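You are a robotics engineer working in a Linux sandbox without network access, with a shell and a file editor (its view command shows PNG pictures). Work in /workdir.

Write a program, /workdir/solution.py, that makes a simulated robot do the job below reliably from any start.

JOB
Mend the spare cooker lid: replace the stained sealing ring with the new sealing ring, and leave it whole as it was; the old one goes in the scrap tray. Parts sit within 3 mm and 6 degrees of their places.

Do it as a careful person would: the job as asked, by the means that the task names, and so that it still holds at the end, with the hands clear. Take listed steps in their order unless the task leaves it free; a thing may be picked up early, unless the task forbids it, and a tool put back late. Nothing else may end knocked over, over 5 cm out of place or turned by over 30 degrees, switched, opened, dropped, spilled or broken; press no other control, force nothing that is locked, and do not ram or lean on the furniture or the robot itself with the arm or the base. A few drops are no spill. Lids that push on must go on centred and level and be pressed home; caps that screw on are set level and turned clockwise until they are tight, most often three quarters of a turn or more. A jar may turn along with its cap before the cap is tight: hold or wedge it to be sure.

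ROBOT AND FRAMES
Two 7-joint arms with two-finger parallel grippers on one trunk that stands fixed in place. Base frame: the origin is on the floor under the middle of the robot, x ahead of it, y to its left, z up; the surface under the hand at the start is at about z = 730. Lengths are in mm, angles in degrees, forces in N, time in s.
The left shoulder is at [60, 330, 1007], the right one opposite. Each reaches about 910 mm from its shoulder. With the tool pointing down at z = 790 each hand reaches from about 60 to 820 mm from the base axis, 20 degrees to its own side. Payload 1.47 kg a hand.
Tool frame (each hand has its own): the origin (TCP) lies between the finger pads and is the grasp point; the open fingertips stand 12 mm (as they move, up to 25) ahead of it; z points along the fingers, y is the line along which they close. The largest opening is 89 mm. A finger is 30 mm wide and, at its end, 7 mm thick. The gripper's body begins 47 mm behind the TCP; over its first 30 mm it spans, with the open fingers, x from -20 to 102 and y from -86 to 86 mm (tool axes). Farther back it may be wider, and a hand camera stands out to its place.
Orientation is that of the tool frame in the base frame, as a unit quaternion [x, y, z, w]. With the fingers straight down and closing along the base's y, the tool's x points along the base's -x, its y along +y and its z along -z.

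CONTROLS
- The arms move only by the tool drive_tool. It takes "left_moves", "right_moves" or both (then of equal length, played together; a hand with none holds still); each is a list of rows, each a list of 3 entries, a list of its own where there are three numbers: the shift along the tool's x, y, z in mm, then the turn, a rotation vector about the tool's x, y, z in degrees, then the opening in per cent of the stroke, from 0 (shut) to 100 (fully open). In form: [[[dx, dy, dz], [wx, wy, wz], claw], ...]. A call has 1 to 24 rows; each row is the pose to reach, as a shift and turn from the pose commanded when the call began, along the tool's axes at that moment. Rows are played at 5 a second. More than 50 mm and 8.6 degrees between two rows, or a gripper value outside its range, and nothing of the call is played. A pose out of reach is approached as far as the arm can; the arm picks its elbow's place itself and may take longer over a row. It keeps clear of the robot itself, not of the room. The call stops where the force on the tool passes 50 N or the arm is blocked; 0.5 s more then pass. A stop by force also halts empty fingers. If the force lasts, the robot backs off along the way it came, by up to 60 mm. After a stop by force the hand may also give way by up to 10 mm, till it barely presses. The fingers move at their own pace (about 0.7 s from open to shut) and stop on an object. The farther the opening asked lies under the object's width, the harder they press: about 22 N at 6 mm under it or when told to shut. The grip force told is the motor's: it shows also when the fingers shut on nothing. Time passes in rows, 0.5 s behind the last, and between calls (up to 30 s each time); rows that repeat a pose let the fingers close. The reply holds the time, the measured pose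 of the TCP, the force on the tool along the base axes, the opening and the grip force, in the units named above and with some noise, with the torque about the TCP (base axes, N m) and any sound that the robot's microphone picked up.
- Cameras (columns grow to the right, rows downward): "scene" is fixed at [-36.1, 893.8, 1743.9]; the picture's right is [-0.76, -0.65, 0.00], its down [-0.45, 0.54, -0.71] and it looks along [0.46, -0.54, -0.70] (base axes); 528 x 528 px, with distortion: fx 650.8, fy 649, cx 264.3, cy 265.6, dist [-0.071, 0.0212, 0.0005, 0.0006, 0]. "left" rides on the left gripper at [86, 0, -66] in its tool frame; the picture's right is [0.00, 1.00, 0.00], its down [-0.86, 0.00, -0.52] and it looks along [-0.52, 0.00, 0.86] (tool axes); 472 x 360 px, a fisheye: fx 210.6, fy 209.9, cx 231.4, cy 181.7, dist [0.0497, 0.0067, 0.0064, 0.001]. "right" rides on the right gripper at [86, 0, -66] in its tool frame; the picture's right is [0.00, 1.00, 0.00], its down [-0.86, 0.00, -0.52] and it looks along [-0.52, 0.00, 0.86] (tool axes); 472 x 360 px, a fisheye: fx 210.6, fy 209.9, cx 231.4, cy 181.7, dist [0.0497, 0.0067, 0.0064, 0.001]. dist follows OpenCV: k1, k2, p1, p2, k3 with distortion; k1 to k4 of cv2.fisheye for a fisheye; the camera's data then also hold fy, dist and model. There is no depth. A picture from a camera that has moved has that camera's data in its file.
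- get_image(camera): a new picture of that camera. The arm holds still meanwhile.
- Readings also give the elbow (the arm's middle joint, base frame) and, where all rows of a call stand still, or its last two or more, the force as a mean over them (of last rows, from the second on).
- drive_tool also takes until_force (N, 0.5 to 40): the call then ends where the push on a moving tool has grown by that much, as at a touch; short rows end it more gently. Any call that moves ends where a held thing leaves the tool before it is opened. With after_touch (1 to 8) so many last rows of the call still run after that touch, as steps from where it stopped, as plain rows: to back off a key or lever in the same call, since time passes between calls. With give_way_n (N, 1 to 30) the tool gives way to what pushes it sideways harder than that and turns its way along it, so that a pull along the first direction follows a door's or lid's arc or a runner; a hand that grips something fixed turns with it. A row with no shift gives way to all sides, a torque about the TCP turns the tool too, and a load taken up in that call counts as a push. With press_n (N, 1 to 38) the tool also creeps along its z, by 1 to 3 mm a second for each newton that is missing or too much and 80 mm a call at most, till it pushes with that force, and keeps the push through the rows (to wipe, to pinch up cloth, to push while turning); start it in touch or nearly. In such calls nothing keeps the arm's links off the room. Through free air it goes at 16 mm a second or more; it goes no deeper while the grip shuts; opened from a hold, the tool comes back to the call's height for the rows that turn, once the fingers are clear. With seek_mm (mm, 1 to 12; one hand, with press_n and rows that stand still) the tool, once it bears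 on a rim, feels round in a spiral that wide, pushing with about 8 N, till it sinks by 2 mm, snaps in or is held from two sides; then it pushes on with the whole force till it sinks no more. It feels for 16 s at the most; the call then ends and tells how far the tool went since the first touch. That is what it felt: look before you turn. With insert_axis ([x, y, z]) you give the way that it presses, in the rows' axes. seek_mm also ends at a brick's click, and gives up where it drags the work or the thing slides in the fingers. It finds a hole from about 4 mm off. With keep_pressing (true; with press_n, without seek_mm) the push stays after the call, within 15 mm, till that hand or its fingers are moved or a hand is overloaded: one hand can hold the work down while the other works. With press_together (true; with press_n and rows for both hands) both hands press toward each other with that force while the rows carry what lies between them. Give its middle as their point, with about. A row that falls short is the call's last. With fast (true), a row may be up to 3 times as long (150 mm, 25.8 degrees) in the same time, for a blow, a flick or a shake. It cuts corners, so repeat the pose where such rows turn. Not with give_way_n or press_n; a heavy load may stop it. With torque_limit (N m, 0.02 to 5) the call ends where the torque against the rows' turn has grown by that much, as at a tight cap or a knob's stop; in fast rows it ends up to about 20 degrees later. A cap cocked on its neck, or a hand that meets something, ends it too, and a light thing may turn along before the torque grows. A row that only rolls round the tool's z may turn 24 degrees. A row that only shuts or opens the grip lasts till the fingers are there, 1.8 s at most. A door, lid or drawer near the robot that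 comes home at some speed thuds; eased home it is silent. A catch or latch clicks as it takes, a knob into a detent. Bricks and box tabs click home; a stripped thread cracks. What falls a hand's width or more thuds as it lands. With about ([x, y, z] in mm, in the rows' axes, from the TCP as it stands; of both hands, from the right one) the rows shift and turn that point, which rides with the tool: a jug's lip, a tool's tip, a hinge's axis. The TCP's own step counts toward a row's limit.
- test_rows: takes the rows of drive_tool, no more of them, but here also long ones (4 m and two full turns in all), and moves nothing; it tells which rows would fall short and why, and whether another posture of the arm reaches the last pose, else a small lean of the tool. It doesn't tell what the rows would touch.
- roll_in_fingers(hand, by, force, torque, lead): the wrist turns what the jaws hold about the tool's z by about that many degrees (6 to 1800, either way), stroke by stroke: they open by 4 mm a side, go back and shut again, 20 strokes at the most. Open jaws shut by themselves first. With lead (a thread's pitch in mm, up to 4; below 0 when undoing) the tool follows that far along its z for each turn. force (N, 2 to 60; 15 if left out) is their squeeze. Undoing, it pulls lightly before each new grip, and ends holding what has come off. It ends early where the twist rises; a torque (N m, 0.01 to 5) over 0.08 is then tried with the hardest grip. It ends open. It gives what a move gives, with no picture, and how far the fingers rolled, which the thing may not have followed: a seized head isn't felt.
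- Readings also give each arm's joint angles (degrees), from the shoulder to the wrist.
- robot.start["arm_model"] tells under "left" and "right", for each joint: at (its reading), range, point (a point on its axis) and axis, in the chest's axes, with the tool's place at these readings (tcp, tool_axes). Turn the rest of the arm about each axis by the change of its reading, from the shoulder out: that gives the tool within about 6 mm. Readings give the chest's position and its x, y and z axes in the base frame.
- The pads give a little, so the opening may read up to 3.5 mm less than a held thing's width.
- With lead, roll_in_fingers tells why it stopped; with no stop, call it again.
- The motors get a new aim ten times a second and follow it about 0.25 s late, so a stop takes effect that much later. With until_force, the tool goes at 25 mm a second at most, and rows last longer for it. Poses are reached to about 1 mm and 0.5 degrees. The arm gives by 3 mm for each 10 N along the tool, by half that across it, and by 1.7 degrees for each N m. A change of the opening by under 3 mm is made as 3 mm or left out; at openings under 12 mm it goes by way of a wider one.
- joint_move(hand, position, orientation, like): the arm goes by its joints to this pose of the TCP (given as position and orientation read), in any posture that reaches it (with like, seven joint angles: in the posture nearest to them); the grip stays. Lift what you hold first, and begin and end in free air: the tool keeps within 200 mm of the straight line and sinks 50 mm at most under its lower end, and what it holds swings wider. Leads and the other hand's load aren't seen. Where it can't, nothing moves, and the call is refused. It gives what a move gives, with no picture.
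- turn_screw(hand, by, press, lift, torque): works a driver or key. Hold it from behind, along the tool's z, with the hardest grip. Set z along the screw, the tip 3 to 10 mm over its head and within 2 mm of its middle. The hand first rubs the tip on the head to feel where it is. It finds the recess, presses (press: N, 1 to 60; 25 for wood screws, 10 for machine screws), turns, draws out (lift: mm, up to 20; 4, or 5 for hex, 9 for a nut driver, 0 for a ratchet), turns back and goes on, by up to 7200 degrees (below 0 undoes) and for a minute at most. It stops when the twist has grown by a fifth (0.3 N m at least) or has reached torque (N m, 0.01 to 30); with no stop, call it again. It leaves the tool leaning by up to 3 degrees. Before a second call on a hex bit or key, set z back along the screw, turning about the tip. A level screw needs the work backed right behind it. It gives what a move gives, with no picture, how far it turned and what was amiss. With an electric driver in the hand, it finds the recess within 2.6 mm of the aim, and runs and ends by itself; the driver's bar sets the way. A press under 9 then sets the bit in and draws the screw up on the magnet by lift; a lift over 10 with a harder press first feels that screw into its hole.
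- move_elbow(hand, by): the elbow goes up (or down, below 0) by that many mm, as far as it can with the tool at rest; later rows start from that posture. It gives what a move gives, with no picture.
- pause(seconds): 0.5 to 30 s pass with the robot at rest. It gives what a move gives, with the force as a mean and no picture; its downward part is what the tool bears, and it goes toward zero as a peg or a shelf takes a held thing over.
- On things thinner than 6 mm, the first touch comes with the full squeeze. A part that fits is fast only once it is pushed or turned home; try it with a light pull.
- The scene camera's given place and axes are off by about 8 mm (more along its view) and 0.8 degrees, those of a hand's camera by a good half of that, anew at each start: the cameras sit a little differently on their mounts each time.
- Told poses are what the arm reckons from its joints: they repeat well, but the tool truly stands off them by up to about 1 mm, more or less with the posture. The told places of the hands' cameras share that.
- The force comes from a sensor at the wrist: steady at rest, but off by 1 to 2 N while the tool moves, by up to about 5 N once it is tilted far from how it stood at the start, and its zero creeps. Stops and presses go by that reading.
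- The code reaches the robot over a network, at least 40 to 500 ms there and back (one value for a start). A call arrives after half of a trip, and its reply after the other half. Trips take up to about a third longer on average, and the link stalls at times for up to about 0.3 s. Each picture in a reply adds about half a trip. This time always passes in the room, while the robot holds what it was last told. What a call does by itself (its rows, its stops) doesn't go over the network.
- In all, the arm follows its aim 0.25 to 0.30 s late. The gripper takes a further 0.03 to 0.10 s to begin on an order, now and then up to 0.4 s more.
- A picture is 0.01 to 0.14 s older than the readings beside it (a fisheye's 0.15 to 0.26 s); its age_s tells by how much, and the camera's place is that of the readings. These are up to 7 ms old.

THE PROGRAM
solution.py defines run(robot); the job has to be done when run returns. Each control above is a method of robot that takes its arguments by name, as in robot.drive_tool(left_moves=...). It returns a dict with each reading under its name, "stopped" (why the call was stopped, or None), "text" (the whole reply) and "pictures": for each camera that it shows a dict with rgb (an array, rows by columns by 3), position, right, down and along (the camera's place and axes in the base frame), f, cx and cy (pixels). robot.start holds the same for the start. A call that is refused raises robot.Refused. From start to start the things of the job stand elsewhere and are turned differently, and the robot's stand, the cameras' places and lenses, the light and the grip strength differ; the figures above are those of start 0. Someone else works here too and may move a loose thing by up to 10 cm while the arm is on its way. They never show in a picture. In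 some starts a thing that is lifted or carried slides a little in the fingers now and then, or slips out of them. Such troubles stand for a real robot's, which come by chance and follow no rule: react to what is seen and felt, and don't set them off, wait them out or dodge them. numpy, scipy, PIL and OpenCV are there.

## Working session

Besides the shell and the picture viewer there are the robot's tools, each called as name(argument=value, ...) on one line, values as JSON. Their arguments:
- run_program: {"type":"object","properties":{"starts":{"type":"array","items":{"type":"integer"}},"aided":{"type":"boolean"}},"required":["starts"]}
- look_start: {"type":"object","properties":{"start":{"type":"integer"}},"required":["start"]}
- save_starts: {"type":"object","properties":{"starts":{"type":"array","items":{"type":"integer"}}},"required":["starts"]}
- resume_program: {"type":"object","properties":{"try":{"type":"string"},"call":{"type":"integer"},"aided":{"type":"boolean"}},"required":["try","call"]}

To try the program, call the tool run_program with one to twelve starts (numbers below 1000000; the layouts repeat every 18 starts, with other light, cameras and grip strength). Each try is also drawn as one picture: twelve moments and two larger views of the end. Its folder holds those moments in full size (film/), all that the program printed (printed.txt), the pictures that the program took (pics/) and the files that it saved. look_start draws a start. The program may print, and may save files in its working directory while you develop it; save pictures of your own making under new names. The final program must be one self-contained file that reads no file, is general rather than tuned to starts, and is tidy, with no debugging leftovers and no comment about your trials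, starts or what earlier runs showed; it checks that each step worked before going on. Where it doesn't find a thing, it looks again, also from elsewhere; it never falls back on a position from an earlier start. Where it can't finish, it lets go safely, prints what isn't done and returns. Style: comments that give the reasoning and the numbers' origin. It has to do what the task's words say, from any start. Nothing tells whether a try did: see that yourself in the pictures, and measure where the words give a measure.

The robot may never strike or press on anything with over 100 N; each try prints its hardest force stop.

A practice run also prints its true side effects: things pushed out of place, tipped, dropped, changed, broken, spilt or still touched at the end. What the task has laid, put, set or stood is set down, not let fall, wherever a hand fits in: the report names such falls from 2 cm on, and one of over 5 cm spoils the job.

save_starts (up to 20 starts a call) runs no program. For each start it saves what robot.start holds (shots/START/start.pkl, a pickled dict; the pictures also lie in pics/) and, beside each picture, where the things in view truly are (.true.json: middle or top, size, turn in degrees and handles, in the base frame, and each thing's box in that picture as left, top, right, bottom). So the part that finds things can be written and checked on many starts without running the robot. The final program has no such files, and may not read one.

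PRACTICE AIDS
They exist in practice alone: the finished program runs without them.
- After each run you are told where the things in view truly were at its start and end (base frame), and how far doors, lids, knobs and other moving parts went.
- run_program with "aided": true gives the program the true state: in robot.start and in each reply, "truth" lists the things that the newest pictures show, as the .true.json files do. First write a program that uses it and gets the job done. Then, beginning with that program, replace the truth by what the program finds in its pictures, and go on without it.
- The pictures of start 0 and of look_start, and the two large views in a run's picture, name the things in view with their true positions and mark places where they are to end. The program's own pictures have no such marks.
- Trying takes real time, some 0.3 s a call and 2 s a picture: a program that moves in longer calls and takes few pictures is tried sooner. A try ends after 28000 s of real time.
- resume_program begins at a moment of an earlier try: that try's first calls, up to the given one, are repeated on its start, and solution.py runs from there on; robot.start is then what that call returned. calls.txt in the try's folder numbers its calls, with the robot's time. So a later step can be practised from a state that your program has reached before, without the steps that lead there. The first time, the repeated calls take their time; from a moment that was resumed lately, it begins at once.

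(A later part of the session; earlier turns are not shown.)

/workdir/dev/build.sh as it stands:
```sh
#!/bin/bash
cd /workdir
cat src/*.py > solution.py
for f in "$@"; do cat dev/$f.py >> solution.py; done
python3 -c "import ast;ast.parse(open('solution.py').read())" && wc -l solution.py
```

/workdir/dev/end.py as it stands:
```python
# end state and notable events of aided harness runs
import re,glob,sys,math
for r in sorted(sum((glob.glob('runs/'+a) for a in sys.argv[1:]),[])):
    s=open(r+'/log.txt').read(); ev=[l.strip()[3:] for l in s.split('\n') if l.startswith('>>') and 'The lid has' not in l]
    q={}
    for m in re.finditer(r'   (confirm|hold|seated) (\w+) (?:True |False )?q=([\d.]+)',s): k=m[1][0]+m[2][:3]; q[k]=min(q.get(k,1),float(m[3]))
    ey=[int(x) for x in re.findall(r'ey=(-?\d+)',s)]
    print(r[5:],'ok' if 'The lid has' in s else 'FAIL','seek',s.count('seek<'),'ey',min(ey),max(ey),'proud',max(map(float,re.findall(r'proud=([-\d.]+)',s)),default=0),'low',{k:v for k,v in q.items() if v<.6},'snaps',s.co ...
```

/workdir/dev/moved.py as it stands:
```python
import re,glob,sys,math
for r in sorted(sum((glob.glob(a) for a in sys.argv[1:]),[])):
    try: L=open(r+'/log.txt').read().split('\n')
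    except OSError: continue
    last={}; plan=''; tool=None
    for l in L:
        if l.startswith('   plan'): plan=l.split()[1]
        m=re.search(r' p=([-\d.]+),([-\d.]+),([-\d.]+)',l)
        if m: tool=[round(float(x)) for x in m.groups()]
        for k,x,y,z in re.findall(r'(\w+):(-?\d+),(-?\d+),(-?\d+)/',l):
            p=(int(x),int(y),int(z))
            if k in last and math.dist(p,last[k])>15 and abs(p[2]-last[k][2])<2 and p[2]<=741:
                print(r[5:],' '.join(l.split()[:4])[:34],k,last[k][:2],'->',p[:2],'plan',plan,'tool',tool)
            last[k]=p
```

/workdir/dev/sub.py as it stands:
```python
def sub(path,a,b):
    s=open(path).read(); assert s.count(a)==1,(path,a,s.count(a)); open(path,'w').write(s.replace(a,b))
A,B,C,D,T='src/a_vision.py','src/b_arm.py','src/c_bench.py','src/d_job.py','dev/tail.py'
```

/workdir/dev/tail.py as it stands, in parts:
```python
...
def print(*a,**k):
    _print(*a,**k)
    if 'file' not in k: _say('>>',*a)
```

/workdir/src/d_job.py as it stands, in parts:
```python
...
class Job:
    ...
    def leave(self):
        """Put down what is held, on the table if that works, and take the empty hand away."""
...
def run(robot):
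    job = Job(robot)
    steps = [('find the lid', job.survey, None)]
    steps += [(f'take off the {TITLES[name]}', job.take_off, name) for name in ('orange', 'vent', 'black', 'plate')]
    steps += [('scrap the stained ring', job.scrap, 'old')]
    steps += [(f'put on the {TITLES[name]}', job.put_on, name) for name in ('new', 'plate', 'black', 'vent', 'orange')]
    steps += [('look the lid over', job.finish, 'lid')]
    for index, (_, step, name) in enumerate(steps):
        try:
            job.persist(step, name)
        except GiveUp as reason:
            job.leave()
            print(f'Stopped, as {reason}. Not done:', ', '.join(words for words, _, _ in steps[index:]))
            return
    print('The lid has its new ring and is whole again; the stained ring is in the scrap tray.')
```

```bash
cd /workdir && python3 - <<'E'
exec(open('dev/sub.py').read())
sub(D,'''        except GiveUp as reason:
            job.leave()
            print(f'Stopped, as {reason}. Not done:', ''','''        except Exception as reason:  # a GiveUp as a rule; but whatever it is, nothing may stay in the hand
            job.leave()
            print(f'Stopped: {reason}. Not done:', ''')
E
cp -r src dev/src_v5; dev/build.sh tail
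```

```text
1608 solution.py
```

run_program(starts=[32,33,34,35,36,37,38,39,40,41,42,43], aided=true)

```text
start 32: the program ran to its end; ended at 397 s after 207 calls; force stops 0; side effects: none; picture: runs/027_start32/film.png
truly, at the start (base frame, mm): new sealing ring middle [437.0, 282.0, 738.0], turned 59.0 degrees; liner plate middle [550.0, -10.0, 814.0], turned -90.0 degrees; liner retaining cap middle [550.0, -10.0, 833.0], turned -90.0 degrees; vent shield middle [550.0, 46.0, 817.0], turned -90.0 degrees; float valve cap middle [590.0, -50.0, 815.0], turned -90.0 degrees; stained sealing ring middle [550.0, -10.0, 796.0], turned -90.0 degrees; scrap top [449.0, -278.0, 734.0], turned -90.0 degrees; spare cooker lid middle [550.0, -10.0, 787.0], turned -90.0 degrees; scrap tray middle [449.0, -278.0, 740.0], turned -90.0 degrees
truly, at the end (base frame, mm): new sealing ring middle [549.0, -11.0, 796.0], turned 60.0 degrees; liner plate middle [549.0, -10.0, 814.0], turned -89.0 degrees; liner retaining cap middle [549.0, -10.0, 833.0], turned -90.0 degrees; vent shield middle [549.0, 46.0, 817.0], turned -94.0 degrees; float valve cap middle [589.0, -50.0, 815.0], turned -90.0 degrees; stained sealing ring middle [450.0, -277.0, 742.0], turned -90.0 degrees; scrap top [450.0, -278.0, 734.0], turned -90.0 degrees
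The lid has its new ring and is whole again; the stained ring is in the scrap tray.

start 33: the program ran to its end; ended at 443 s after 235 calls; force stops 0; side effects: none; picture: runs/027_start33/film.png
truly, at the start (base frame, mm): new sealing ring middle [614.0, 411.0, 738.0], turned 104.0 degrees; liner plate middle [700.0, 90.0, 814.0], turned -90.0 degrees; liner retaining cap middle [700.0, 90.0, 833.0], turned -90.0 degrees; vent shield middle [700.0, 146.0, 817.0], turned -90.0 degrees; float valve cap middle [740.0, 50.0, 815.0], turned -90.0 degrees; stained sealing ring middle [700.0, 90.0, 796.0], turned -90.0 degrees; scrap top [712.0, -200.0, 734.0], turned -80.0 degrees
truly, at the end (base frame, mm): new sealing ring middle [699.0, 90.0, 796.0], turned 103.0 degrees; liner plate middle [699.0, 90.0, 814.0], turned -91.0 degrees; liner retaining cap middle [699.0, 90.0, 833.0], turned -91.0 degrees; vent shield middle [700.0, 146.0, 817.0], turned -93.0 degrees; float valve cap middle [739.0, 50.0, 815.0], turned -88.0 degrees; stained sealing ring middle [710.0, -200.0, 742.0], turned -80.0 degrees; scrap top [712.0, -200.0, 734.0], turned -80.0 degrees
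vent shield: it has slid in the hand; trying again
The lid has its new ring and is whole again; the stained ring is in the scrap tray.

start 34: the program ran to its end; ended at 400 s after 216 calls; force stops 0; side effects: none; picture: runs/027_start34/film.png
truly, at the start (base frame, mm): new sealing ring middle [600.0, 266.0, 738.0], turned -54.0 degrees; liner plate middle [550.0, -60.0, 814.0], turned -90.0 degrees; liner retaining cap middle [550.0, -60.0, 833.0], turned -90.0 degrees; vent shield middle [550.0, -4.0, 817.0], turned -90.0 degrees; float valve cap middle [590.0, -100.0, 815.0], turned -90.0 degrees; stained sealing ring middle [550.0, -60.0, 796.0], turned -90.0 degrees; scrap top [550.0, -354.0, 734.0], turned -102.0 degrees; scrap tray middle [550.0, -354.0, 740.0], turned -102.0 degrees; spare cooker lid middle [550.0, -60.0, 787.0], turned -90.0 degrees
truly, at the end (base frame, mm): new sealing ring middle [548.0, -59.0, 796.0], turned -54.0 degrees; liner plate middle [549.0, -59.0, 814.0], turned -90.0 degrees; liner retaining cap middle [549.0, -59.0, 833.0], turned -89.0 degrees; vent shield middle [549.0, -3.0, 817.0], turned -79.0 degrees; float valve cap middle [589.0, -99.0, 815.0], turned -89.0 degrees; stained sealing ring middle [549.0, -354.0, 742.0], turned -12.0 degrees; scrap top [550.0, -354.0, 734.0], turned -102.0 degrees
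The lid has its new ring and is whole again; the stained ring is in the scrap tray.

start 35: the program ran to its end; ended at 420 s after 211 calls; force stops 0; side effects: none; picture: runs/027_start35/film.png
truly, at the start (base frame, mm): new sealing ring middle [592.0, 391.0, 738.0], turned 179.0 degrees; liner plate middle [650.0, 90.0, 814.0], turned -90.0 degrees; liner retaining cap middle [650.0, 90.0, 833.0], turned -90.0 degrees; vent shield middle [650.0, 146.0, 817.0], turned -90.0 degrees; float valve cap middle [690.0, 50.0, 815.0], turned -90.0 degrees; stained sealing ring middle [650.0, 90.0, 796.0], turned -90.0 degrees; scrap top [692.0, -221.0, 734.0], turned -103.0 degrees; spare cooker lid middle [650.0, 90.0, 787.0], turned -90.0 degrees
truly, at the end (base frame, mm): new sealing ring middle [648.0, 90.0, 796.0], turned 179.0 degrees; liner plate middle [649.0, 91.0, 814.0], turned -90.0 degrees; liner retaining cap middle [649.0, 91.0, 833.0], turned -90.0 degrees; vent shield middle [649.0, 147.0, 817.0], turned -90.0 degrees; float valve cap middle [689.0, 51.0, 815.0], turned -91.0 degrees; stained sealing ring middle [692.0, -221.0, 742.0], turned -123.0 degrees; scrap top [692.0, -221.0, 734.0], turned -103.0 degrees
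The lid has its new ring and is whole again; the stained ring is in the scrap tray.

start 36: the program ran to its end; ended at 506 s after 263 calls; force stops 0; side effects: none; picture: runs/027_start36/film.png
truly, at the start (base frame, mm): new sealing ring middle [512.0, 322.0, 738.0], turned 60.0 degrees; liner plate middle [600.0, 40.0, 814.0], turned -90.0 degrees; liner retaining cap middle [600.0, 40.0, 833.0], turned -90.0 degrees; vent shield middle [600.0, 96.0, 817.0], turned -90.0 degrees; float valve cap middle [640.0, 0.0, 815.0], turned -90.0 degrees; stained sealing ring middle [600.0, 40.0, 796.0], turned -90.0 degrees; scrap top [625.0, -280.0, 734.0], turned -83.0 degrees; spare cooker lid middle [600.0, 40.0, 787.0], turned -90.0 degrees; scrap tray middle [625.0, -280.0, 740.0], turned -83.0 degrees
truly, at the end (base frame, mm): new sealing ring middle [598.0, 40.0, 796.0], turned 62.0 degrees; liner plate middle [600.0, 40.0, 814.0], turned -90.0 degrees; liner retaining cap middle [599.0, 41.0, 833.0], turned 65.0 degrees; vent shield middle [599.0, 97.0, 817.0], turned -91.0 degrees; float valve cap middle [639.0, 0.0, 815.0], turned -90.0 degrees; stained sealing ring middle [626.0, -278.0, 742.0], turned -84.0 degrees; scrap top [625.0, -280.0, 734.0], turned -83.0 degrees
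retaining cap: it is not in the hand; trying again
The lid has its new ring and is whole again; the stained ring is in the scrap tray.

start 37: the program ran to its end; ended at 414 s after 212 calls; force stops 0; side effects: none; picture: runs/027_start37/film.png
truly, at the start (base frame, mm): new sealing ring middle [689.0, 219.0, 738.0], turned -68.0 degrees; liner plate middle [700.0, -60.0, 814.0], turned -90.0 degrees; liner retaining cap middle [700.0, -60.0, 833.0], turned -90.0 degrees; vent shield middle [700.0, -4.0, 817.0], turned -90.0 degrees; float valve cap middle [740.0, -100.0, 815.0], turned -90.0 degrees; stained sealing ring middle [700.0, -60.0, 796.0], turned -90.0 degrees; scrap top [640.0, -350.0, 734.0], turned -98.0 degrees; spare cooker lid middle [700.0, -60.0, 787.0], turned -90.0 degrees; scrap tray middle [640.0, -350.0, 740.0], turned -98.0 degrees
truly, at the end (base frame, mm): new sealing ring middle [698.0, -61.0, 796.0], turned -68.0 degrees; liner plate middle [698.0, -60.0, 814.0], turned -89.0 degrees; liner retaining cap middle [699.0, -61.0, 833.0], turned -90.0 degrees; vent shield middle [699.0, -5.0, 817.0], turned -86.0 degrees; float valve cap middle [739.0, -101.0, 815.0], turned -88.0 degrees; stained sealing ring middle [639.0, -351.0, 742.0], turned -7.0 degrees; scrap top [640.0, -350.0, 734.0], turned -98.0 degrees
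The lid has its new ring and is whole again; the stained ring is in the scrap tray.

start 38: the program ran to its end; ended at 484 s after 253 calls; force stops 0; side effects: none; picture: runs/027_start38/film.png
truly, at the start (base frame, mm): new sealing ring middle [631.0, 294.0, 738.0], turned 117.0 degrees; liner plate middle [650.0, -60.0, 814.0], turned -90.0 degrees; liner retaining cap middle [650.0, -60.0, 833.0], turned -90.0 degrees; vent shield middle [650.0, -4.0, 817.0], turned -90.0 degrees; float valve cap middle [690.0, -100.0, 815.0], turned -90.0 degrees; stained sealing ring middle [650.0, -60.0, 796.0], turned -90.0 degrees; scrap top [587.0, -329.0, 734.0], turned -89.0 degrees; scrap tray middle [587.0, -329.0, 740.0], turned -89.0 degrees; spare cooker lid middle [650.0, -60.0, 787.0], turned -90.0 degrees
truly, at the end (base frame, mm): new sealing ring middle [649.0, -61.0, 796.0], turned 114.0 degrees; liner plate middle [649.0, -60.0, 814.0], turned -90.0 degrees; liner retaining cap middle [649.0, -60.0, 833.0], turned -90.0 degrees; vent shield middle [649.0, -4.0, 817.0], turned -90.0 degrees; float valve cap middle [689.0, -100.0, 815.0], turned -88.0 degrees; stained sealing ring middle [587.0, -333.0, 742.0], turned -90.0 degrees; scrap top [587.0, -329.0, 734.0], turned -89.0 degrees
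float valve cap: it is not in the hand; trying again
new ring: it is not in the hand; trying again
The lid has its new ring and is whole again; the stained ring is in the scrap tray.

start 39: the program ran to its end; ended at 436 s after 214 calls; force stops 0; side effects: none; picture: runs/027_start39/film.png
truly, at the start (base frame, mm): new sealing ring middle [583.0, 325.0, 738.0], turned 45.0 degrees; liner plate middle [600.0, 40.0, 814.0], turned -90.0 degrees; liner retaining cap middle [600.0, 40.0, 833.0], turned -90.0 degrees; vent shield middle [600.0, 96.0, 817.0], turned -90.0 degrees; float valve cap middle [640.0, 0.0, 815.0], turned -90.0 degrees; stained sealing ring middle [600.0, 40.0, 796.0], turned -90.0 degrees; scrap top [660.0, -247.0, 734.0], turned -88.0 degrees; spare cooker lid middle [600.0, 40.0, 787.0], turned -90.0 degrees
truly, at the end (base frame, mm): new sealing ring middle [599.0, 40.0, 796.0], turned 45.0 degrees; liner plate middle [600.0, 40.0, 814.0], turned -90.0 degrees; liner retaining cap middle [599.0, 41.0, 833.0], turned -90.0 degrees; vent shield middle [599.0, 97.0, 817.0], turned -94.0 degrees; float valve cap middle [639.0, 1.0, 815.0], turned -97.0 degrees; stained sealing ring middle [661.0, -246.0, 742.0], turned -89.0 degrees; scrap top [660.0, -247.0, 734.0], turned -88.0 degrees
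The lid has its new ring and is whole again; the stained ring is in the scrap tray.

start 40: the program ran to its end; ended at 396 s after 214 calls; force stops 0; side effects: none; picture: runs/027_start40/film.png
truly, at the start (base frame, mm): new sealing ring middle [483.0, 330.0, 738.0], turned -121.0 degrees; liner plate middle [550.0, -10.0, 814.0], turned -90.0 degrees; liner retaining cap middle [550.0, -10.0, 833.0], turned -90.0 degrees; vent shield middle [550.0, 46.0, 817.0], turned -90.0 degrees; float valve cap middle [590.0, -50.0, 815.0], turned -90.0 degrees; stained sealing ring middle [550.0, -10.0, 796.0], turned -90.0 degrees; scrap top [524.0, -322.0, 734.0], turned -111.0 degrees; spare cooker lid middle [550.0, -10.0, 787.0], turned -90.0 degrees; scrap tray middle [524.0, -322.0, 740.0], turned -111.0 degrees; leaflet middle [831.0, 102.0, 863.0], turned -81.0 degrees
truly, at the end (base frame, mm): new sealing ring middle [548.0, -10.0, 796.0], turned -121.0 degrees; liner plate middle [549.0, -10.0, 814.0], turned -90.0 degrees; liner retaining cap middle [549.0, -10.0, 833.0], turned -75.0 degrees; vent shield middle [548.0, 46.0, 817.0], turned -95.0 degrees; float valve cap middle [589.0, -50.0, 815.0], turned -88.0 degrees; stained sealing ring middle [525.0, -321.0, 742.0], turned -112.0 degrees; scrap top [524.0, -322.0, 734.0], turned -111.0 degrees
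The lid has its new ring and is whole again; the stained ring is in the scrap tray.

start 41: the program ran to its end; ended at 438 s after 228 calls; force stops 0; side effects: none; picture: runs/027_start41/film.png
truly, at the start (base frame, mm): new sealing ring middle [567.0, 293.0, 738.0], turned 20.0 degrees; liner plate middle [550.0, -10.0, 814.0], turned -90.0 degrees; liner retaining cap middle [550.0, -10.0, 833.0], turned -90.0 degrees; vent shield middle [550.0, 46.0, 817.0], turned -90.0 degrees; float valve cap middle [590.0, -50.0, 815.0], turned -90.0 degrees; stained sealing ring middle [550.0, -10.0, 796.0], turned -90.0 degrees; scrap top [633.0, -318.0, 734.0], turned -92.0 degrees; spare cooker lid middle [550.0, -10.0, 787.0], turned -90.0 degrees; scrap tray middle [633.0, -318.0, 740.0], turned -92.0 degrees
truly, at the end (base frame, mm): new sealing ring middle [548.0, -10.0, 796.0], turned 20.0 degrees; liner plate middle [549.0, -9.0, 814.0], turned -88.0 degrees; liner retaining cap middle [549.0, -9.0, 833.0], turned -91.0 degrees; vent shield middle [549.0, 47.0, 817.0], turned -94.0 degrees; float valve cap middle [589.0, -49.0, 815.0], turned -96.0 degrees; stained sealing ring middle [634.0, -322.0, 742.0], turned -92.0 degrees; scrap top [633.0, -318.0, 734.0], turned -92.0 degrees
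new ring: the new ring is not where it was; trying again
The lid has its new ring and is whole again; the stained ring is in the scrap tray.

start 42: the program ran to its end; ended at 443 s after 230 calls; force stops 0; side effects: none; picture: runs/027_start42/film.png
truly, at the start (base frame, mm): new sealing ring middle [569.0, 266.0, 738.0], turned -51.0 degrees; liner plate middle [600.0, -60.0, 814.0], turned -90.0 degrees; liner retaining cap middle [600.0, -60.0, 833.0], turned -90.0 degrees; vent shield middle [600.0, -4.0, 817.0], turned -90.0 degrees; float valve cap middle [640.0, -100.0, 815.0], turned -90.0 degrees; stained sealing ring middle [600.0, -60.0, 796.0], turned -90.0 degrees; scrap top [648.0, -337.0, 734.0], turned -83.0 degrees; spare cooker lid middle [600.0, -60.0, 787.0], turned -90.0 degrees; scrap tray middle [648.0, -337.0, 740.0], turned -83.0 degrees
truly, at the end (base frame, mm): new sealing ring middle [599.0, -60.0, 796.0], turned -51.0 degrees; liner plate middle [599.0, -60.0, 814.0], turned -90.0 degrees; liner retaining cap middle [599.0, -60.0, 833.0], turned -89.0 degrees; vent shield middle [599.0, -4.0, 817.0], turned -94.0 degrees; float valve cap middle [639.0, -100.0, 815.0], turned -88.0 degrees; stained sealing ring middle [649.0, -339.0, 742.0], turned 8.0 degrees; scrap top [648.0, -337.0, 734.0], turned -83.0 degrees
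vent shield: the vent shield is not where it was; trying again
The lid has its new ring and is whole again; the stained ring is in the scrap tray.

start 43: the program ran to its end; ended at 437 s after 220 calls; force stops 0; side effects: none; picture: runs/027_start43/film.png
truly, at the start (base frame, mm): new sealing ring middle [655.0, 289.0, 738.0], turned -82.0 degrees; liner plate middle [650.0, -10.0, 814.0], turned -90.0 degrees; liner retaining cap middle [650.0, -10.0, 833.0], turned -90.0 degrees; vent shield middle [650.0, 46.0, 817.0], turned -90.0 degrees; float valve cap middle [690.0, -50.0, 815.0], turned -90.0 degrees; stained sealing ring middle [650.0, -10.0, 796.0], turned -90.0 degrees; scrap top [610.0, -275.0, 734.0], turned -86.0 degrees; spare cooker lid middle [650.0, -10.0, 787.0], turned -90.0 degrees
truly, at the end (base frame, mm): new sealing ring middle [649.0, -9.0, 796.0], turned -82.0 degrees; liner plate middle [649.0, -10.0, 814.0], turned -89.0 degrees; liner retaining cap middle [649.0, -9.0, 833.0], turned -89.0 degrees; vent shield middle [648.0, 47.0, 817.0], turned -90.0 degrees; float valve cap middle [689.0, -49.0, 815.0], turned -87.0 degrees; stained sealing ring middle [612.0, -277.0, 742.0], turned 4.0 degrees; scrap top [610.0, -275.0, 734.0], turned -86.0 degrees
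The lid has its new ring and is whole again; the stained ring is in the scrap tray.
```

```bash
cd /workdir && python3 dev/end.py '027_*'; python3 dev/moved.py 'runs/027*'; for s in 33 36 38; do echo == $s; grep -n -B7 -A3 '^>> .*trying' runs/027_start$s/log.txt | cut -c1-190; done
```

```text
027_start32 ok seek 0 ey -344 333 proud 0.3 low {} snaps 3 
027_start33 ok seek 0 ey -365 394 proud 0.36 low {} snaps 3 
027_start34 ok seek 0 ey -384 332 proud 0.3 low {} snaps 3 
027_start35 ok seek 0 ey -371 342 proud 0.15 low {'hora': 0.57} snaps 3 
027_start36 ok seek 0 ey -381 362 proud 0.2 low {} snaps 3 thud
027_start37 ok seek 0 ey -383 332 proud 0.03 low {} snaps 3 
027_start38 ok seek 0 ey -344 383 proud 0.1 low {'spla': 0.54} snaps 3 thud
027_start39 ok seek 0 ey -379 343 proud 0.1 low {} snaps 3 
027_start40 ok seek 0 ey -337 341 proud 0.2 low {} snaps 3 
027_start41 ok seek 1 ey -339 350 proud 0.1 low {} snaps 3 
027_start42 ok seek 0 ey -382 352 proud 0.1 low {} snaps 3 
027_start43 ok seek 0 ey -386 363 proud 0.1 low {} snaps 3 
027_start41 44 95s r withdraw<release new (569, 288) -> (581, 244) plan orange tool [450, 170, 793]
027_start42 173 333s r hop<travel vent (490, 115) -> (423, 114) plan vent tool [490, 117, 792]
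027_start42 175 334s r hop<travel vent (421, 114) -> (404, 114) plan vent tool [490, 117, 804]
== 33
258-183 349s l jaws<take p=480.5,194.8,758.3 f=-0.2,0.0,0.2 w=29.7 t=0 j7=1 ey=299 sp=11   vent:481,194,740/-90/1
259-184 350s l take<fit_on p=481.1,194.4,770.9 f=0.0,0.1,-0.2 w=29.7 t=0 j7=1 ey=301 sp=11   vent:481,194,752/-90/1
260-185 pic take<fit_on<put_on  
261-   hold vent True q=0.87 0.4,0.0,28.4 err=0.4,0.2,0.2 dyaw=-0.0 tilt=0.0/1
262-186 355s l hop<travel p=685.5,152.3,868.8 f=0.0,0.1,-0.4 w=29.7 t=0 j7=-3 ey=279 sp=13   vent:685,152,853/-93/1
263-187 pic fit_on<put_on  
264-   hold vent False q=0.64 0.4,0.0,28.4 err=0.9,0.1,-2.9 dyaw=1.3 tilt=0.3/1
265:>> vent shield: it has slid in the hand; trying again
266-188 360s l hop<travel p=494.4,105.2,774.2 f=-0.1,0.2,-0.3 w=29.7 t=0 j7=20 ey=272 sp=15   vent:494,105,758/-83/0
267-189 364s l feel<set_down p=494.7,105.3,755.6 f=-0.1,0.1,-0.2 w=29.7 t=0 j7=20 ey=268 sp=17 row 15 (left hand): TOUCH  vent:494,105,740/-83/0
268-190 365s l jaws<withdraw p=494.7,105.4,755.6 f=-0.1,0.2,0.0 w=39.3 t=0 j7=20 ey=268 sp=17   vent:495,105,739/-83/0
== 36
107-69 134s l take<take_off p=599.1,40.3,875.2 f=0.2,0.3,-0.2 w=39.9 t=0 j7=4 ey=258 sp=27   
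108-70 137s l feel<take p=599.9,40.1,853.0 f=0.0,0.4,-0.1 w=39.9 t=0 j7=4 ey=256 sp=28   
109-71 138s l jaws<take p=600.0,40.2,853.1 f=0.1,0.8,0.1 w=25.7 t=0 j7=4 ey=257 sp=29   
110-72 140s l unclick<take p=599.5,40.0,858.8 f=0.2,0.3,-0.3 w=25.7 t=0 j7=4 ey=257 sp=28  heard: pop black:600,40,839/-90/0
111-73 142s l take<take_off p=600.1,40.0,877.4 f=0.1,0.2,-0.3 w=25.7 t=0 j7=3 ey=258 sp=27   black:600,40,858/-90/0
112-74 145s l hop<travel p=389.3,130.4,896.3 f=0.2,0.3,0.2 w=0.0 t=0 j7=-2 ey=317 sp=17 row 14 (left hand): the held thing left the tool heard: thud black:395,180,740/128/179
113-75 147s l jaws<check_held p=389.2,130.5,896.0 f=0.1,0.4,-0.2 w=34.6 t=0 j7=-2 ey=317 sp=17   black:396,174,740/127/180
114:>> retaining cap: it is not in the hand; trying again
115-76 149s l hop<travel p=392.3,128.5,964.4 f=0.1,0.1,-0.3 w=88.8 t=0 j7=-4 ey=324 sp=23   
116-77 pic peek<sightings<search  
117-   recognise black 1 q=1.00 err=0.3,-0.2,0.2 dyaw=143.0 tilt=0.0/180
== 38
69-34 76s r take<take_off p=689.3,-99.9,858.3 f=-0.2,-0.2,0.1 w=29.9 t=0 j7=-52 ey=-277 sp=35   
70-35 78s r feel<take p=689.4,-99.7,836.7 f=-0.2,-0.2,0.2 w=29.9 t=0 j7=-52 ey=-277 sp=36   
71-36 79s r jaws<take p=689.5,-99.8,836.8 f=0.4,-0.1,0.4 w=15.6 t=0 j7=-52 ey=-277 sp=36   
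72-37 81s r unclick<take p=689.5,-99.7,842.4 f=0.0,-0.1,0.2 w=15.6 t=0 j7=-52 ey=-277 sp=36  heard: pop orange:690,-100,821/-90/0
73-38 83s r take<take_off p=689.6,-99.6,859.2 f=-0.3,-0.2,0.2 w=15.6 t=0 j7=-52 ey=-277 sp=35   orange:690,-100,838/-90/0
74-39 87s r hop<travel p=535.3,110.2,869.8 f=-0.4,-0.2,0.6 w=0.0 t=0 j7=-28 ey=-204 sp=42 row 19 (right hand): the held thing left the tool heard: thud orange:535,110,738/-89/0
75-40 88s r jaws<check_held p=535.0,110.2,869.8 f=-0.3,-0.1,0.3 w=24.9 t=0 j7=-28 ey=-205 sp=43   
76:>> float valve cap: it is not in the hand; trying again
77-41 93s r hop<travel p=349.4,-329.5,1216.9 f=-0.5,-0.1,0.3 w=88.9 t=0 j7=-16 ey=-326 sp=5   
78-42 94s r unwind<retire p=350.4,-330.2,1217.1 f=-0.5,0.0,0.6 w=88.9 t=0 j7=-15 ey=-331 sp=1    J=[0.4, -27.9, -0.2, 101.1, -0.3, 106.9, -14.8]
79-43 97s l hop<travel p=538.4,107.5,964.3 f=-0.1,0.0,0.3 w=88.9 t=0 j7=3 ey=297 sp=14   
--
183-123 246s l feel<take p=631.9,388.3,765.5 f=0.2,0.5,0.1 w=25.5 t=0 j7=-4 ey=361 sp=9   
184-124 247s l jaws<take p=631.9,388.3,765.6 f=0.2,0.1,0.1 w=13.2 t=0 j7=-4 ey=361 sp=9   new:632,295,738/117/0
185-125 249s l take<fit_on p=631.9,388.5,777.0 f=0.0,0.5,-0.8 w=13.2 t=0 j7=-4 ey=360 sp=9   new:632,295,749/117/0
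186-126 pic take<fit_on<put_on  
187-   hold new True q=0.70 0.5,93.3,36.1 err=0.1,0.2,-0.1 dyaw=153.1 tilt=0.4/0
188-127 252s l hop<travel p=632.0,387.5,898.7 f=0.1,0.5,-0.4 w=0.0 t=0 j7=-5 ey=353 sp=7 row 7 (left hand): the held thing left the tool heard: thud new:631,296,738/116/0
189-128 253s l jaws<check_held p=631.9,387.5,898.9 f=0.0,0.5,-0.2 w=20.9 t=0 j7=-5 ey=353 sp=7   
190:>> new ring: it is not in the hand; trying again
191-129 255s l hop<travel p=635.6,293.4,964.2 f=0.2,0.6,-0.1 w=88.9 t=0 j7=2 ey=330 sp=10   
192-130 pic peek<sightings<search  
193-   recognise new 1 q=0.91 err=1.1,1.4,0.0 dyaw=154.0 tilt=0.0/0
```

View /workdir/runs/027_start38/film.png

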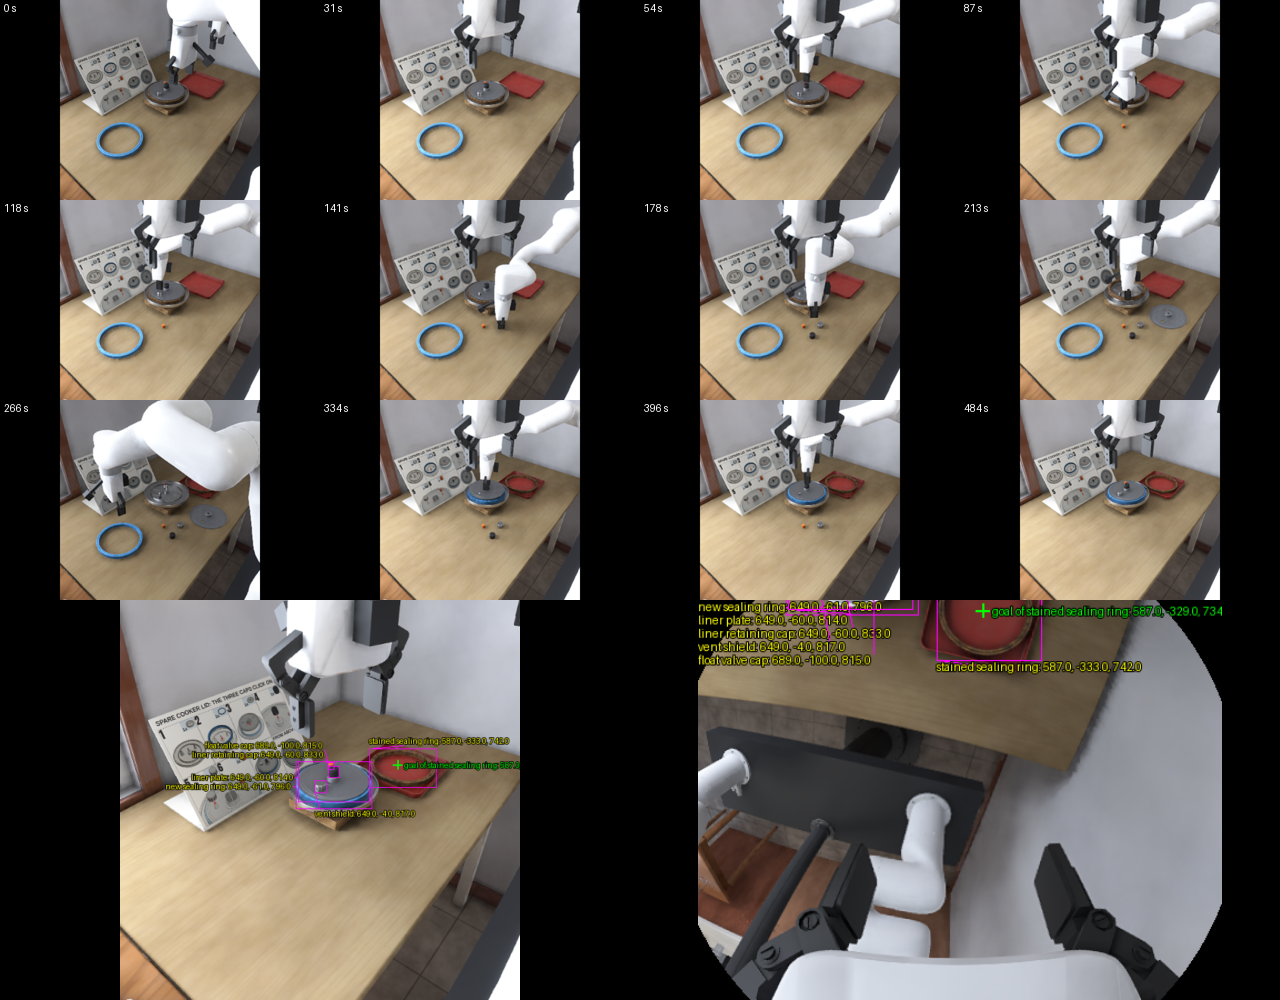

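```bash
cd /workdir; cat dev/caps.py; cat dev/bd.sh; cat dev/l.sh; dev/build.sh tail caps
```

```text
# ---- drop caps on the lid again and again; pictures for the search, and recovery seeded by the truth
import random as _rnd, zlib as _z
def run(robot):
    job=Job(robot); R=_rnd.Random(_z.crc32(robot.start['pictures']['left']['rgb'].tobytes())); b=job.bench
    job.persist(job.survey)
    for name in ('orange','vent','black'):
        job.persist(job.take_off,name)
        for i in range({'orange':2,'vent':2,'black':2}[name]):
            try:
                job.take(name,job.seating(name)); a=R.uniform(0,6.28); r=R.uniform(35,100)
                G=b.loose['lid']@pose([r*math.cos(a),r*math.sin(a),R.uniform(125,140)])
                Tt=pose(G[:3,3]+30*UP,aimed(job.arm.bearing(G)+R.uniform(-40,40),R.choice((4,10,30,45))))
                job.travel(Tt); job.arm.jaws(WIDTH[name]+10); job.arm.jaws(0); job.check_held()
            except Mishap as e: _say('>> DROPPED',name,e)
            try: job.persist(job.lay_out,name)
            except GiveUp as e: print('gave up',name,e); return
#!/bin/bash
# bd.sh "('a','b')" prob max
cd /workdir; dev/build.sh tail drop; sed -i "s/__PARTS__/$1/; s/__P__/$2/; s/__MAX__/$3/" solution.py
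#!/bin/bash
# l.sh RUN from to : log lines between two call numbers
awk -v a=$2 -v b=$3 '$1 ~ /^[0-9]+$/ {n=$1} n>=a && n<=b' runs/$1/log.txt | sed -E 's/ +/ /g; s/j7=[-0-9]* //; s/ \((left|right) hand\)//; s/ [0-9]+s / /' | grep -v -E '^[0-9]+ . (jaws<release|release)' | cut -c1-${4:-170}
1625 solution.py
```

run_program(starts=[0,2,9,17], aided=true)

```text
start 0: the program ran to its end; ended at 1140 s after 485 calls; force stops 0; side effects: none; picture: runs/028_start0/film.png
truly, at the start (base frame, mm): new sealing ring middle [512.0, 322.0, 738.0], turned 60.0 degrees; liner plate middle [600.0, 40.0, 814.0], turned -90.0 degrees; liner retaining cap middle [600.0, 40.0, 833.0], turned -90.0 degrees; vent shield middle [600.0, 96.0, 817.0], turned -90.0 degrees; float valve cap middle [640.0, 0.0, 815.0], turned -90.0 degrees; stained sealing ring middle [600.0, 40.0, 796.0], turned -90.0 degrees; scrap top [625.0, -281.0, 734.0], turned -83.0 degrees; spare cooker lid middle [600.0, 40.0, 787.0], turned -90.0 degrees
truly, at the end (base frame, mm): new sealing ring middle [533.0, 273.0, 738.0], turned 60.0 degrees; liner plate middle [600.0, 40.0, 814.0], turned -90.0 degrees; liner retaining cap middle [600.0, 40.0, 833.0], turned -90.0 degrees; vent shield middle [579.0, 150.0, 739.0], turned 55.0 degrees; float valve cap middle [396.0, 195.0, 738.0], turned 144.0 degrees; stained sealing ring middle [600.0, 40.0, 796.0], turned -90.0 degrees; scrap top [625.0, -281.0, 734.0], turned -83.0 degrees; scrap tray middle [625.0, -281.0, 740.0], turned -83.0 degrees
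gave up vent the vent shield is nowhere to be seen

start 2: the program ran to its end; ended at 1227 s after 502 calls; force stops 0; side effects: none; picture: runs/028_start2/film.png
truly, at the start (base frame, mm): new sealing ring middle [631.0, 294.0, 738.0], turned 117.0 degrees; liner plate middle [650.0, -60.0, 814.0], turned -90.0 degrees; liner retaining cap middle [650.0, -60.0, 833.0], turned -90.0 degrees; vent shield middle [650.0, -4.0, 817.0], turned -90.0 degrees; float valve cap middle [690.0, -100.0, 815.0], turned -90.0 degrees; stained sealing ring middle [650.0, -60.0, 796.0], turned -90.0 degrees; scrap top [587.0, -329.0, 734.0], turned -89.0 degrees; scrap tray middle [587.0, -329.0, 740.0], turned -89.0 degrees; spare cooker lid middle [650.0, -60.0, 787.0], turned -90.0 degrees
truly, at the end (base frame, mm): new sealing ring middle [631.0, 294.0, 738.0], turned 117.0 degrees; liner plate middle [650.0, -60.0, 814.0], turned -90.0 degrees; liner retaining cap middle [400.0, -201.0, 740.0], turned 153.0 degrees; vent shield middle [517.0, 151.0, 739.0], turned -5.0 degrees; float valve cap middle [504.0, 85.0, 738.0], turned 163.0 degrees; stained sealing ring middle [650.0, -60.0, 796.0], turned -90.0 degrees; scrap top [587.0, -329.0, 734.0], turned -89.0 degrees; scrap tray middle [587.0, -329.0, 740.0], turned -89.0 degrees; spare cooker lid middle [650.0, -60.0, 787.0], turned -90.0 degrees

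start 9: the program ran to its end; ended at 294 s after 119 calls; force stops 0; side effects: none; picture: runs/028_start9/film.png
truly, at the start (base frame, mm): new sealing ring middle [452.0, 265.0, 738.0], turned -103.0 degrees; liner plate middle [550.0, -10.0, 814.0], turned -90.0 degrees; liner retaining cap middle [550.0, -10.0, 833.0], turned -90.0 degrees; vent shield middle [550.0, 46.0, 817.0], turned -90.0 degrees; float valve cap middle [590.0, -50.0, 815.0], turned -90.0 degrees; stained sealing ring middle [550.0, -10.0, 796.0], turned -90.0 degrees; scrap top [488.0, -319.0, 734.0], turned -84.0 degrees; spare cooker lid middle [550.0, -10.0, 787.0], turned -90.0 degrees; scrap tray middle [488.0, -319.0, 740.0], turned -84.0 degrees
truly, at the end (base frame, mm): new sealing ring middle [452.0, 265.0, 738.0], turned -103.0 degrees; liner plate middle [550.0, -10.0, 814.0], turned -90.0 degrees; liner retaining cap middle [550.0, -10.0, 833.0], turned -90.0 degrees; vent shield middle [550.0, 46.0, 817.0], turned -90.0 degrees; float valve cap middle [277.0, -160.0, 738.0], turned 104.0 degrees; stained sealing ring middle [550.0, -10.0, 796.0], turned -90.0 degrees; scrap top [488.0, -319.0, 734.0], turned -84.0 degrees; scrap tray middle [488.0, -319.0, 740.0], turned -84.0 degrees; spare cooker lid middle [550.0, -10.0, 787.0], turned -90.0 degrees
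float valve cap: the arm fell short; trying again
float valve cap: the arm fell short; trying again
float valve cap: the arm fell short; trying again
float valve cap: the arm fell short; trying again
float valve cap: the arm fell short; trying again
float valve cap: the arm fell short; trying again
float valve cap: the arm fell short; trying again
float valve cap: the arm fell short; trying again
gave up orange the float valve cap kept going wrong

start 17: the program ran to its end; ended at 1004 s after 406 calls; force stops 0; side effects: none; picture: runs/028_start17/film.png
truly, at the start (base frame, mm): new sealing ring middle [592.0, 391.0, 738.0], turned 179.0 degrees; liner plate middle [650.0, 90.0, 814.0], turned -90.0 degrees; liner retaining cap middle [650.0, 90.0, 833.0], turned -90.0 degrees; vent shield middle [650.0, 146.0, 817.0], turned -90.0 degrees; float valve cap middle [690.0, 50.0, 815.0], turned -90.0 degrees; stained sealing ring middle [650.0, 90.0, 796.0], turned -90.0 degrees; scrap top [692.0, -221.0, 734.0], turned -103.0 degrees; scrap tray middle [692.0, -221.0, 740.0], turned -103.0 degrees; spare cooker lid middle [650.0, 90.0, 787.0], turned -90.0 degrees
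truly, at the end (base frame, mm): new sealing ring middle [592.0, 391.0, 738.0], turned 179.0 degrees; liner plate middle [651.0, 91.0, 814.0], turned -90.0 degrees; liner retaining cap middle [460.0, 170.0, 740.0], turned -111.0 degrees; vent shield middle [535.0, -80.0, 739.0], turned -73.0 degrees; float valve cap middle [505.0, 235.0, 738.0], turned 175.0 degrees; stained sealing ring middle [651.0, 91.0, 796.0], turned -89.0 degrees; scrap top [692.0, -221.0, 734.0], turned -103.0 degrees; spare cooker lid middle [651.0, 91.0, 787.0], turned -90.0 degrees
```

```bash
cd /workdir; ls runs | tail -5; dev/l.sh 028_start9 55 125 220
```

```text
027_start43
028_start0
028_start17
028_start2
028_start9
55 r jaws p=544.9,87.2,887.1 f=-0.1,-0.1,0.0 w=0.0 t=4 ey=-211 sp=26 
56 r jaws<check_held p=545.0,87.2,887.1 f=-0.3,-0.1,0.1 w=24.8 t=4 ey=-211 sp=26 
>> DROPPED orange it is not in the hand
57 r hop<travel p=348.4,-329.5,1216.9 f=-0.2,-0.1,0.0 w=88.7 t=0 ey=-351 sp=20 
58 r unwind<retire p=349.9,-329.8,1217.3 f=-0.2,-0.2,0.0 w=88.7 t=0 ey=-331 sp=0 J=[0.6, -28.0, -0.2, 101.1, -0.4, 106.9, -14.6]
59 l hop<travel p=550.7,86.2,964.3 f=0.0,0.0,-0.1 w=88.7 t=0 ey=289 sp=18 
60 pic peek<sightings<search 
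61 l hop<travel p=563.6,24.2,903.4 f=0.2,0.2,0.0 w=88.7 t=0 ey=279 sp=47 
62 pic peek<sightings<search 
63 l hop<travel p=520.8,10.5,904.0 f=0.1,-0.1,-0.1 w=88.7 t=0 ey=264 sp=25 
64 pic peek<sightings<search 
65 l hop<travel p=522.8,-33.9,904.1 f=0.1,0.0,-0.1 w=88.7 t=0 ey=230 sp=10 
66 pic peek<sightings<search 
67 l hop<travel p=554.5,145.2,867.8 f=-0.1,0.0,-0.1 w=88.7 t=0 ey=310 sp=30 
68 pic peek<examine<search 
69 l hop<travel p=502.4,119.4,867.4 f=-0.1,-0.1,0.0 w=88.7 t=0 ey=297 sp=15 
70 pic peek<examine<search 
71 l hop<travel p=516.6,65.2,877.1 f=0.0,0.1,0.0 w=88.7 t=0 ey=272 sp=10 
72 pic peek<examine<search 
 recognise orange 3 q=0.84 err=0.8,-0.1,-0.1 dyaw=86.7 tilt=64.9/68
 plan orange left twist=-59>-108 lean=37 open=30 to=596,194,738
73 l hop<travel p=541.8,126.1,854.0 f=0.2,0.0,-0.1 w=29.6 t=28 ey=344 sp=38 
74 l hop<travel p=541.7,126.0,853.9 f=0.1,0.0,-0.1 w=29.6 t=28 ey=344 sp=38 
75 pic take 
 confirm orange q=1.00 err=1.1,-0.4,-0.1 dyaw=87.4 tilt=64.9/68
 hollow 0.00
76 l take p=541.8,121.2,844.3 f=0.2,-0.1,-0.1 w=29.6 t=28 ey=344 sp=41 
77 l feel<take p=543.4,111.8,825.2 f=0.0,0.0,-0.1 w=29.6 t=28 ey=345 sp=47 
78 l jaws<take p=543.8,111.4,825.6 f=0.6,-0.4,0.6 w=13.9 t=28 ey=344 sp=47 orange:545,99,802/-160/69
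79 l take p=543.4,111.0,837.5 f=0.1,-0.1,-0.4 w=13.9 t=28 ey=343 sp=44 orange:544,99,814/-160/69
80 l hop<travel p=605.8,211.1,780.4 f=0.1,0.1,-0.3 w=13.9 t=28 ey=391 sp=68 orange:600,201,756/162/69
81 l feel<set_down p=606.4,210.7,763.9 f=0.0,0.0,0.0 w=13.9 t=28 ey=392 sp=69 row 14: TOUCH orange:600,201,740/162/69
82 l jaws<withdraw p=606.4,210.6,763.9 f=0.1,0.2,-0.3 w=25.2 t=28 ey=392 sp=69 orange:599,205,738/149/90
83 l withdraw<release p=609.8,217.0,776.3 f=0.0,-0.1,-0.2 w=25.2 t=28 ey=393 sp=67 
84 l withdraw<release p=614.3,225.0,793.5 f=0.0,-0.1,-0.2 w=25.2 t=28 ey=395 sp=67 
85 l hop<travel p=351.2,329.5,1217.7 f=-0.2,0.1,-0.3 w=88.7 t=0 ey=231 sp=99 
86 l unwind<retire p=349.9,329.9,1217.1 f=0.1,0.0,-0.1 w=88.7 t=0 ey=331 sp=1 J=[0.3, -28.1, -0.1, 101.2, -0.2, 106.8, -15.0]
87 l hop<travel p=601.1,192.3,964.4 f=0.1,0.2,-0.1 w=88.7 t=0 ey=307 sp=11 
88 pic peek<sightings<search 
 recognise orange 1 q=1.00 err=1.2,0.2,0.6 dyaw=91.3 tilt=90.0/90
89 l hop<travel p=598.4,251.9,802.6 f=0.2,0.2,-0.1 w=88.7 t=0 ey=336 sp=32 
90 pic peek<examine<search 
91 l hop<travel p=554.7,216.0,803.1 f=0.1,0.1,-0.2 w=88.7 t=0 ey=304 sp=8 
92 pic peek<examine<search 
93 l hop<travel p=578.3,163.5,802.3 f=-0.1,0.1,0.0 w=88.7 t=0 ey=263 sp=13 
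94 pic peek<examine<search 
 recognise orange 3 q=0.91 err=0.7,-0.0,0.6 dyaw=87.3 tilt=90.0/90
 plan orange left twist=69>68 lean=80 open=30 to=277,-160,739
95 l hop<travel p=605.2,212.6,792.2 f=0.0,0.1,-0.2 w=29.6 t=10 ey=292 sp=9 
96 pic take 
 confirm orange q=1.00 err=0.6,0.8,0.6 dyaw=88.5 tilt=90.0/90
 hollow 0.02
97 l take p=603.3,212.9,782.5 f=0.2,0.2,-0.2 w=29.6 t=10 ey=292 sp=9 
98 l feel<take p=601.7,209.5,760.1 f=0.3,0.3,-0.4 w=29.6 t=10 ey=289 sp=10 
99 l jaws<take p=601.8,209.5,760.3 f=0.4,0.3,-0.2 w=13.9 t=10 ey=289 sp=10 
100 l take p=602.3,209.3,772.5 f=0.0,0.0,-0.2 w=13.9 t=10 ey=290 sp=9 orange:599,205,750/149/89
101 l hop<travel p=354.4,-60.7,863.4 f=0.1,0.3,-0.4 w=13.9 t=3 ey=251 sp=14 orange:352,-61,841/108/83
102 l hop<travel p=262.8,-161.0,796.3 f=0.1,0.1,-0.3 w=13.9 t=0 ey=186 sp=36 orange:261,-161,774/93/80
103 l hop<travel p=262.7,-160.6,776.1 f=-0.1,-0.2,-0.3 w=13.9 t=55 ey=124 sp=4 orange:281,-160,762/101/24
104 l feel<set_down p=262.2,-160.1,757.5 f=-0.1,-0.2,0.3 w=13.9 t=55 ey=114 sp=4 row 15: TOUCH orange:280,-160,743/101/24
105 l jaws<withdraw p=262.1,-160.1,757.4 f=0.1,-0.3,-0.1 w=25.2 t=55 ey=114 sp=4 orange:277,-160,738/104/0
106 l withdraw<release p=251.2,-160.1,765.3 f=0.1,-0.1,-0.2 w=25.2 t=55 ey=119 sp=5 
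107 l withdraw<release p=234.5,-159.7,776.5 f=0.1,0.0,-0.2 w=25.2 t=55 ey=126 sp=7 
108 l hop<travel p=233.9,-159.7,781.2 f=0.0,0.1,-0.3 w=25.2 t=42 ey=148 sp=15 left hand out of reach, approached as far as the arm can: row 4 (row 4: the arm would meet the other arm; short by 3.0 mm and 7.0 degrees) 
>> float valve cap: the arm fell short; trying again
109 l hop<travel p=233.8,-159.8,781.3 f=0.0,0.1,-0.2 w=25.2 t=42 ey=148 sp=15 left hand out of reach, approached as far as the arm can: row 1 (row 1: the arm would meet the other arm; short by 6.0 mm and 0.0 degrees) 
>> float valve cap: the arm fell short; trying again
110 l hop<travel p=233.8,-159.8,781.3 f=0.1,0.2,-0.2 w=25.2 t=42 ey=148 sp=15 left hand out of reach, approached as far as the arm can: row 1 (row 1: the arm would meet the other arm; short by 6.0 mm and 0.0 degrees) 
>> float valve cap: the arm fell short; trying again
111 l hop<travel p=233.8,-159.8,781.3 f=0.0,0.1,-0.3 w=25.2 t=42 ey=148 sp=15 left hand out of reach, approached as far as the arm can: row 1 (row 1: the arm would meet the other arm; short by 38.0 mm and 0.0 degrees) 
112 l hop<travel p=233.8,-159.8,781.3 f=-0.1,0.2,-0.2 w=25.2 t=42 ey=148 sp=15 left hand out of reach, approached as far as the arm can: row 1 (row 1: the arm would meet the other arm; short by 6.0 mm and 0.0 degrees) 
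113 l hop<travel p=233.8,-159.8,781.3 f=0.0,0.1,-0.3 w=25.2 t=42 ey=148 sp=15 left hand out of reach, approached as far as the arm can: row 1 (row 1: the arm would meet the other arm; short by 6.0 mm and 0.0 degrees) 
>> float valve cap: the arm fell short; trying again
114 l hop<travel p=233.8,-159.8,781.3 f=0.0,0.2,-0.3 w=25.2 t=42 ey=148 sp=15 left hand out of reach, approached as far as the arm can: row 1 (row 1: the arm would meet the other arm; short by 6.0 mm and 0.0 degrees) 
>> float valve cap: the arm fell short; trying again
115 l hop<travel p=233.8,-159.8,781.3 f=0.1,0.1,-0.2 w=25.2 t=42 ey=148 sp=15 left hand out of reach, approached as far as the arm can: row 1 (row 1: the arm would meet the other arm; short by 6.0 mm and 0.0 degrees) 
>> float valve cap: the arm fell short; trying again
116 l hop<travel p=233.8,-159.8,781.3 f=0.1,0.2,-0.3 w=25.2 t=42 ey=148 sp=15 left hand out of reach, approached as far as the arm can: row 1 (row 1: the arm would meet the other arm; short by 38.0 mm and 0.0 degrees) 
117 l hop<travel p=233.8,-159.8,781.3 f=0.2,0.1,-0.2 w=25.2 t=42 ey=148 sp=15 left hand out of reach, approached as far as the arm can: row 1 (row 1: the arm would meet the other arm; short by 6.0 mm and 0.0 degrees) 
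118 l hop<travel p=233.8,-159.8,781.3 f=0.1,0.1,-0.2 w=25.2 t=42 ey=148 sp=15 left hand out of reach, approached as far as the arm can: row 1 (row 1: the arm would meet the other arm; short by 6.0 mm and 0.0 degrees) 
>> float valve cap: the arm fell short; trying again
119 l hop<travel p=233.8,-159.8,781.3 f=0.1,0.2,-0.2 w=25.2 t=42 ey=148 sp=15 left hand out of reach, approached as far as the arm can: row 1 (row 1: the arm would meet the other arm; short by 6.0 mm and 0.0 degrees) 
>> float valve cap: the arm fell short; trying again
>> gave up orange the float valve cap kept going wrong
```

```bash
cd /workdir && grep -n '^>>' runs/028_start0/log.txt runs/028_start2/log.txt runs/028_start17/log.txt | cut -c1-160; grep -c . runs/028_start0/log.txt
```

```text
runs/028_start0/log.txt:92:>> DROPPED orange it is not in the hand
runs/028_start0/log.txt:235:>> DROPPED orange it is not in the hand
runs/028_start0/log.txt:404:>> DROPPED vent it is not in the hand
runs/028_start0/log.txt:471:>> DROPPED vent it is not in the hand
runs/028_start0/log.txt:630:>> gave up vent the vent shield is nowhere to be seen
runs/028_start2/log.txt:91:>> DROPPED orange it is not in the hand
runs/028_start2/log.txt:210:>> DROPPED orange it is not in the hand
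runs/028_start2/log.txt:280:>> DROPPED vent it is not in the hand
runs/028_start2/log.txt:351:>> DROPPED vent it is not in the hand
runs/028_start2/log.txt:487:>> DROPPED black it is not in the hand
runs/028_start2/log.txt:565:>> DROPPED black it is not in the hand
runs/028_start17/log.txt:90:>> DROPPED orange it is not in the hand
runs/028_start17/log.txt:204:>> DROPPED orange it is not in the hand
runs/028_start17/log.txt:273:>> DROPPED vent it is not in the hand
runs/028_start17/log.txt:340:>> DROPPED vent it is not in the hand
runs/028_start17/log.txt:417:>> DROPPED black it is not in the hand
runs/028_start17/log.txt:485:>> DROPPED black it is not in the hand
630
```

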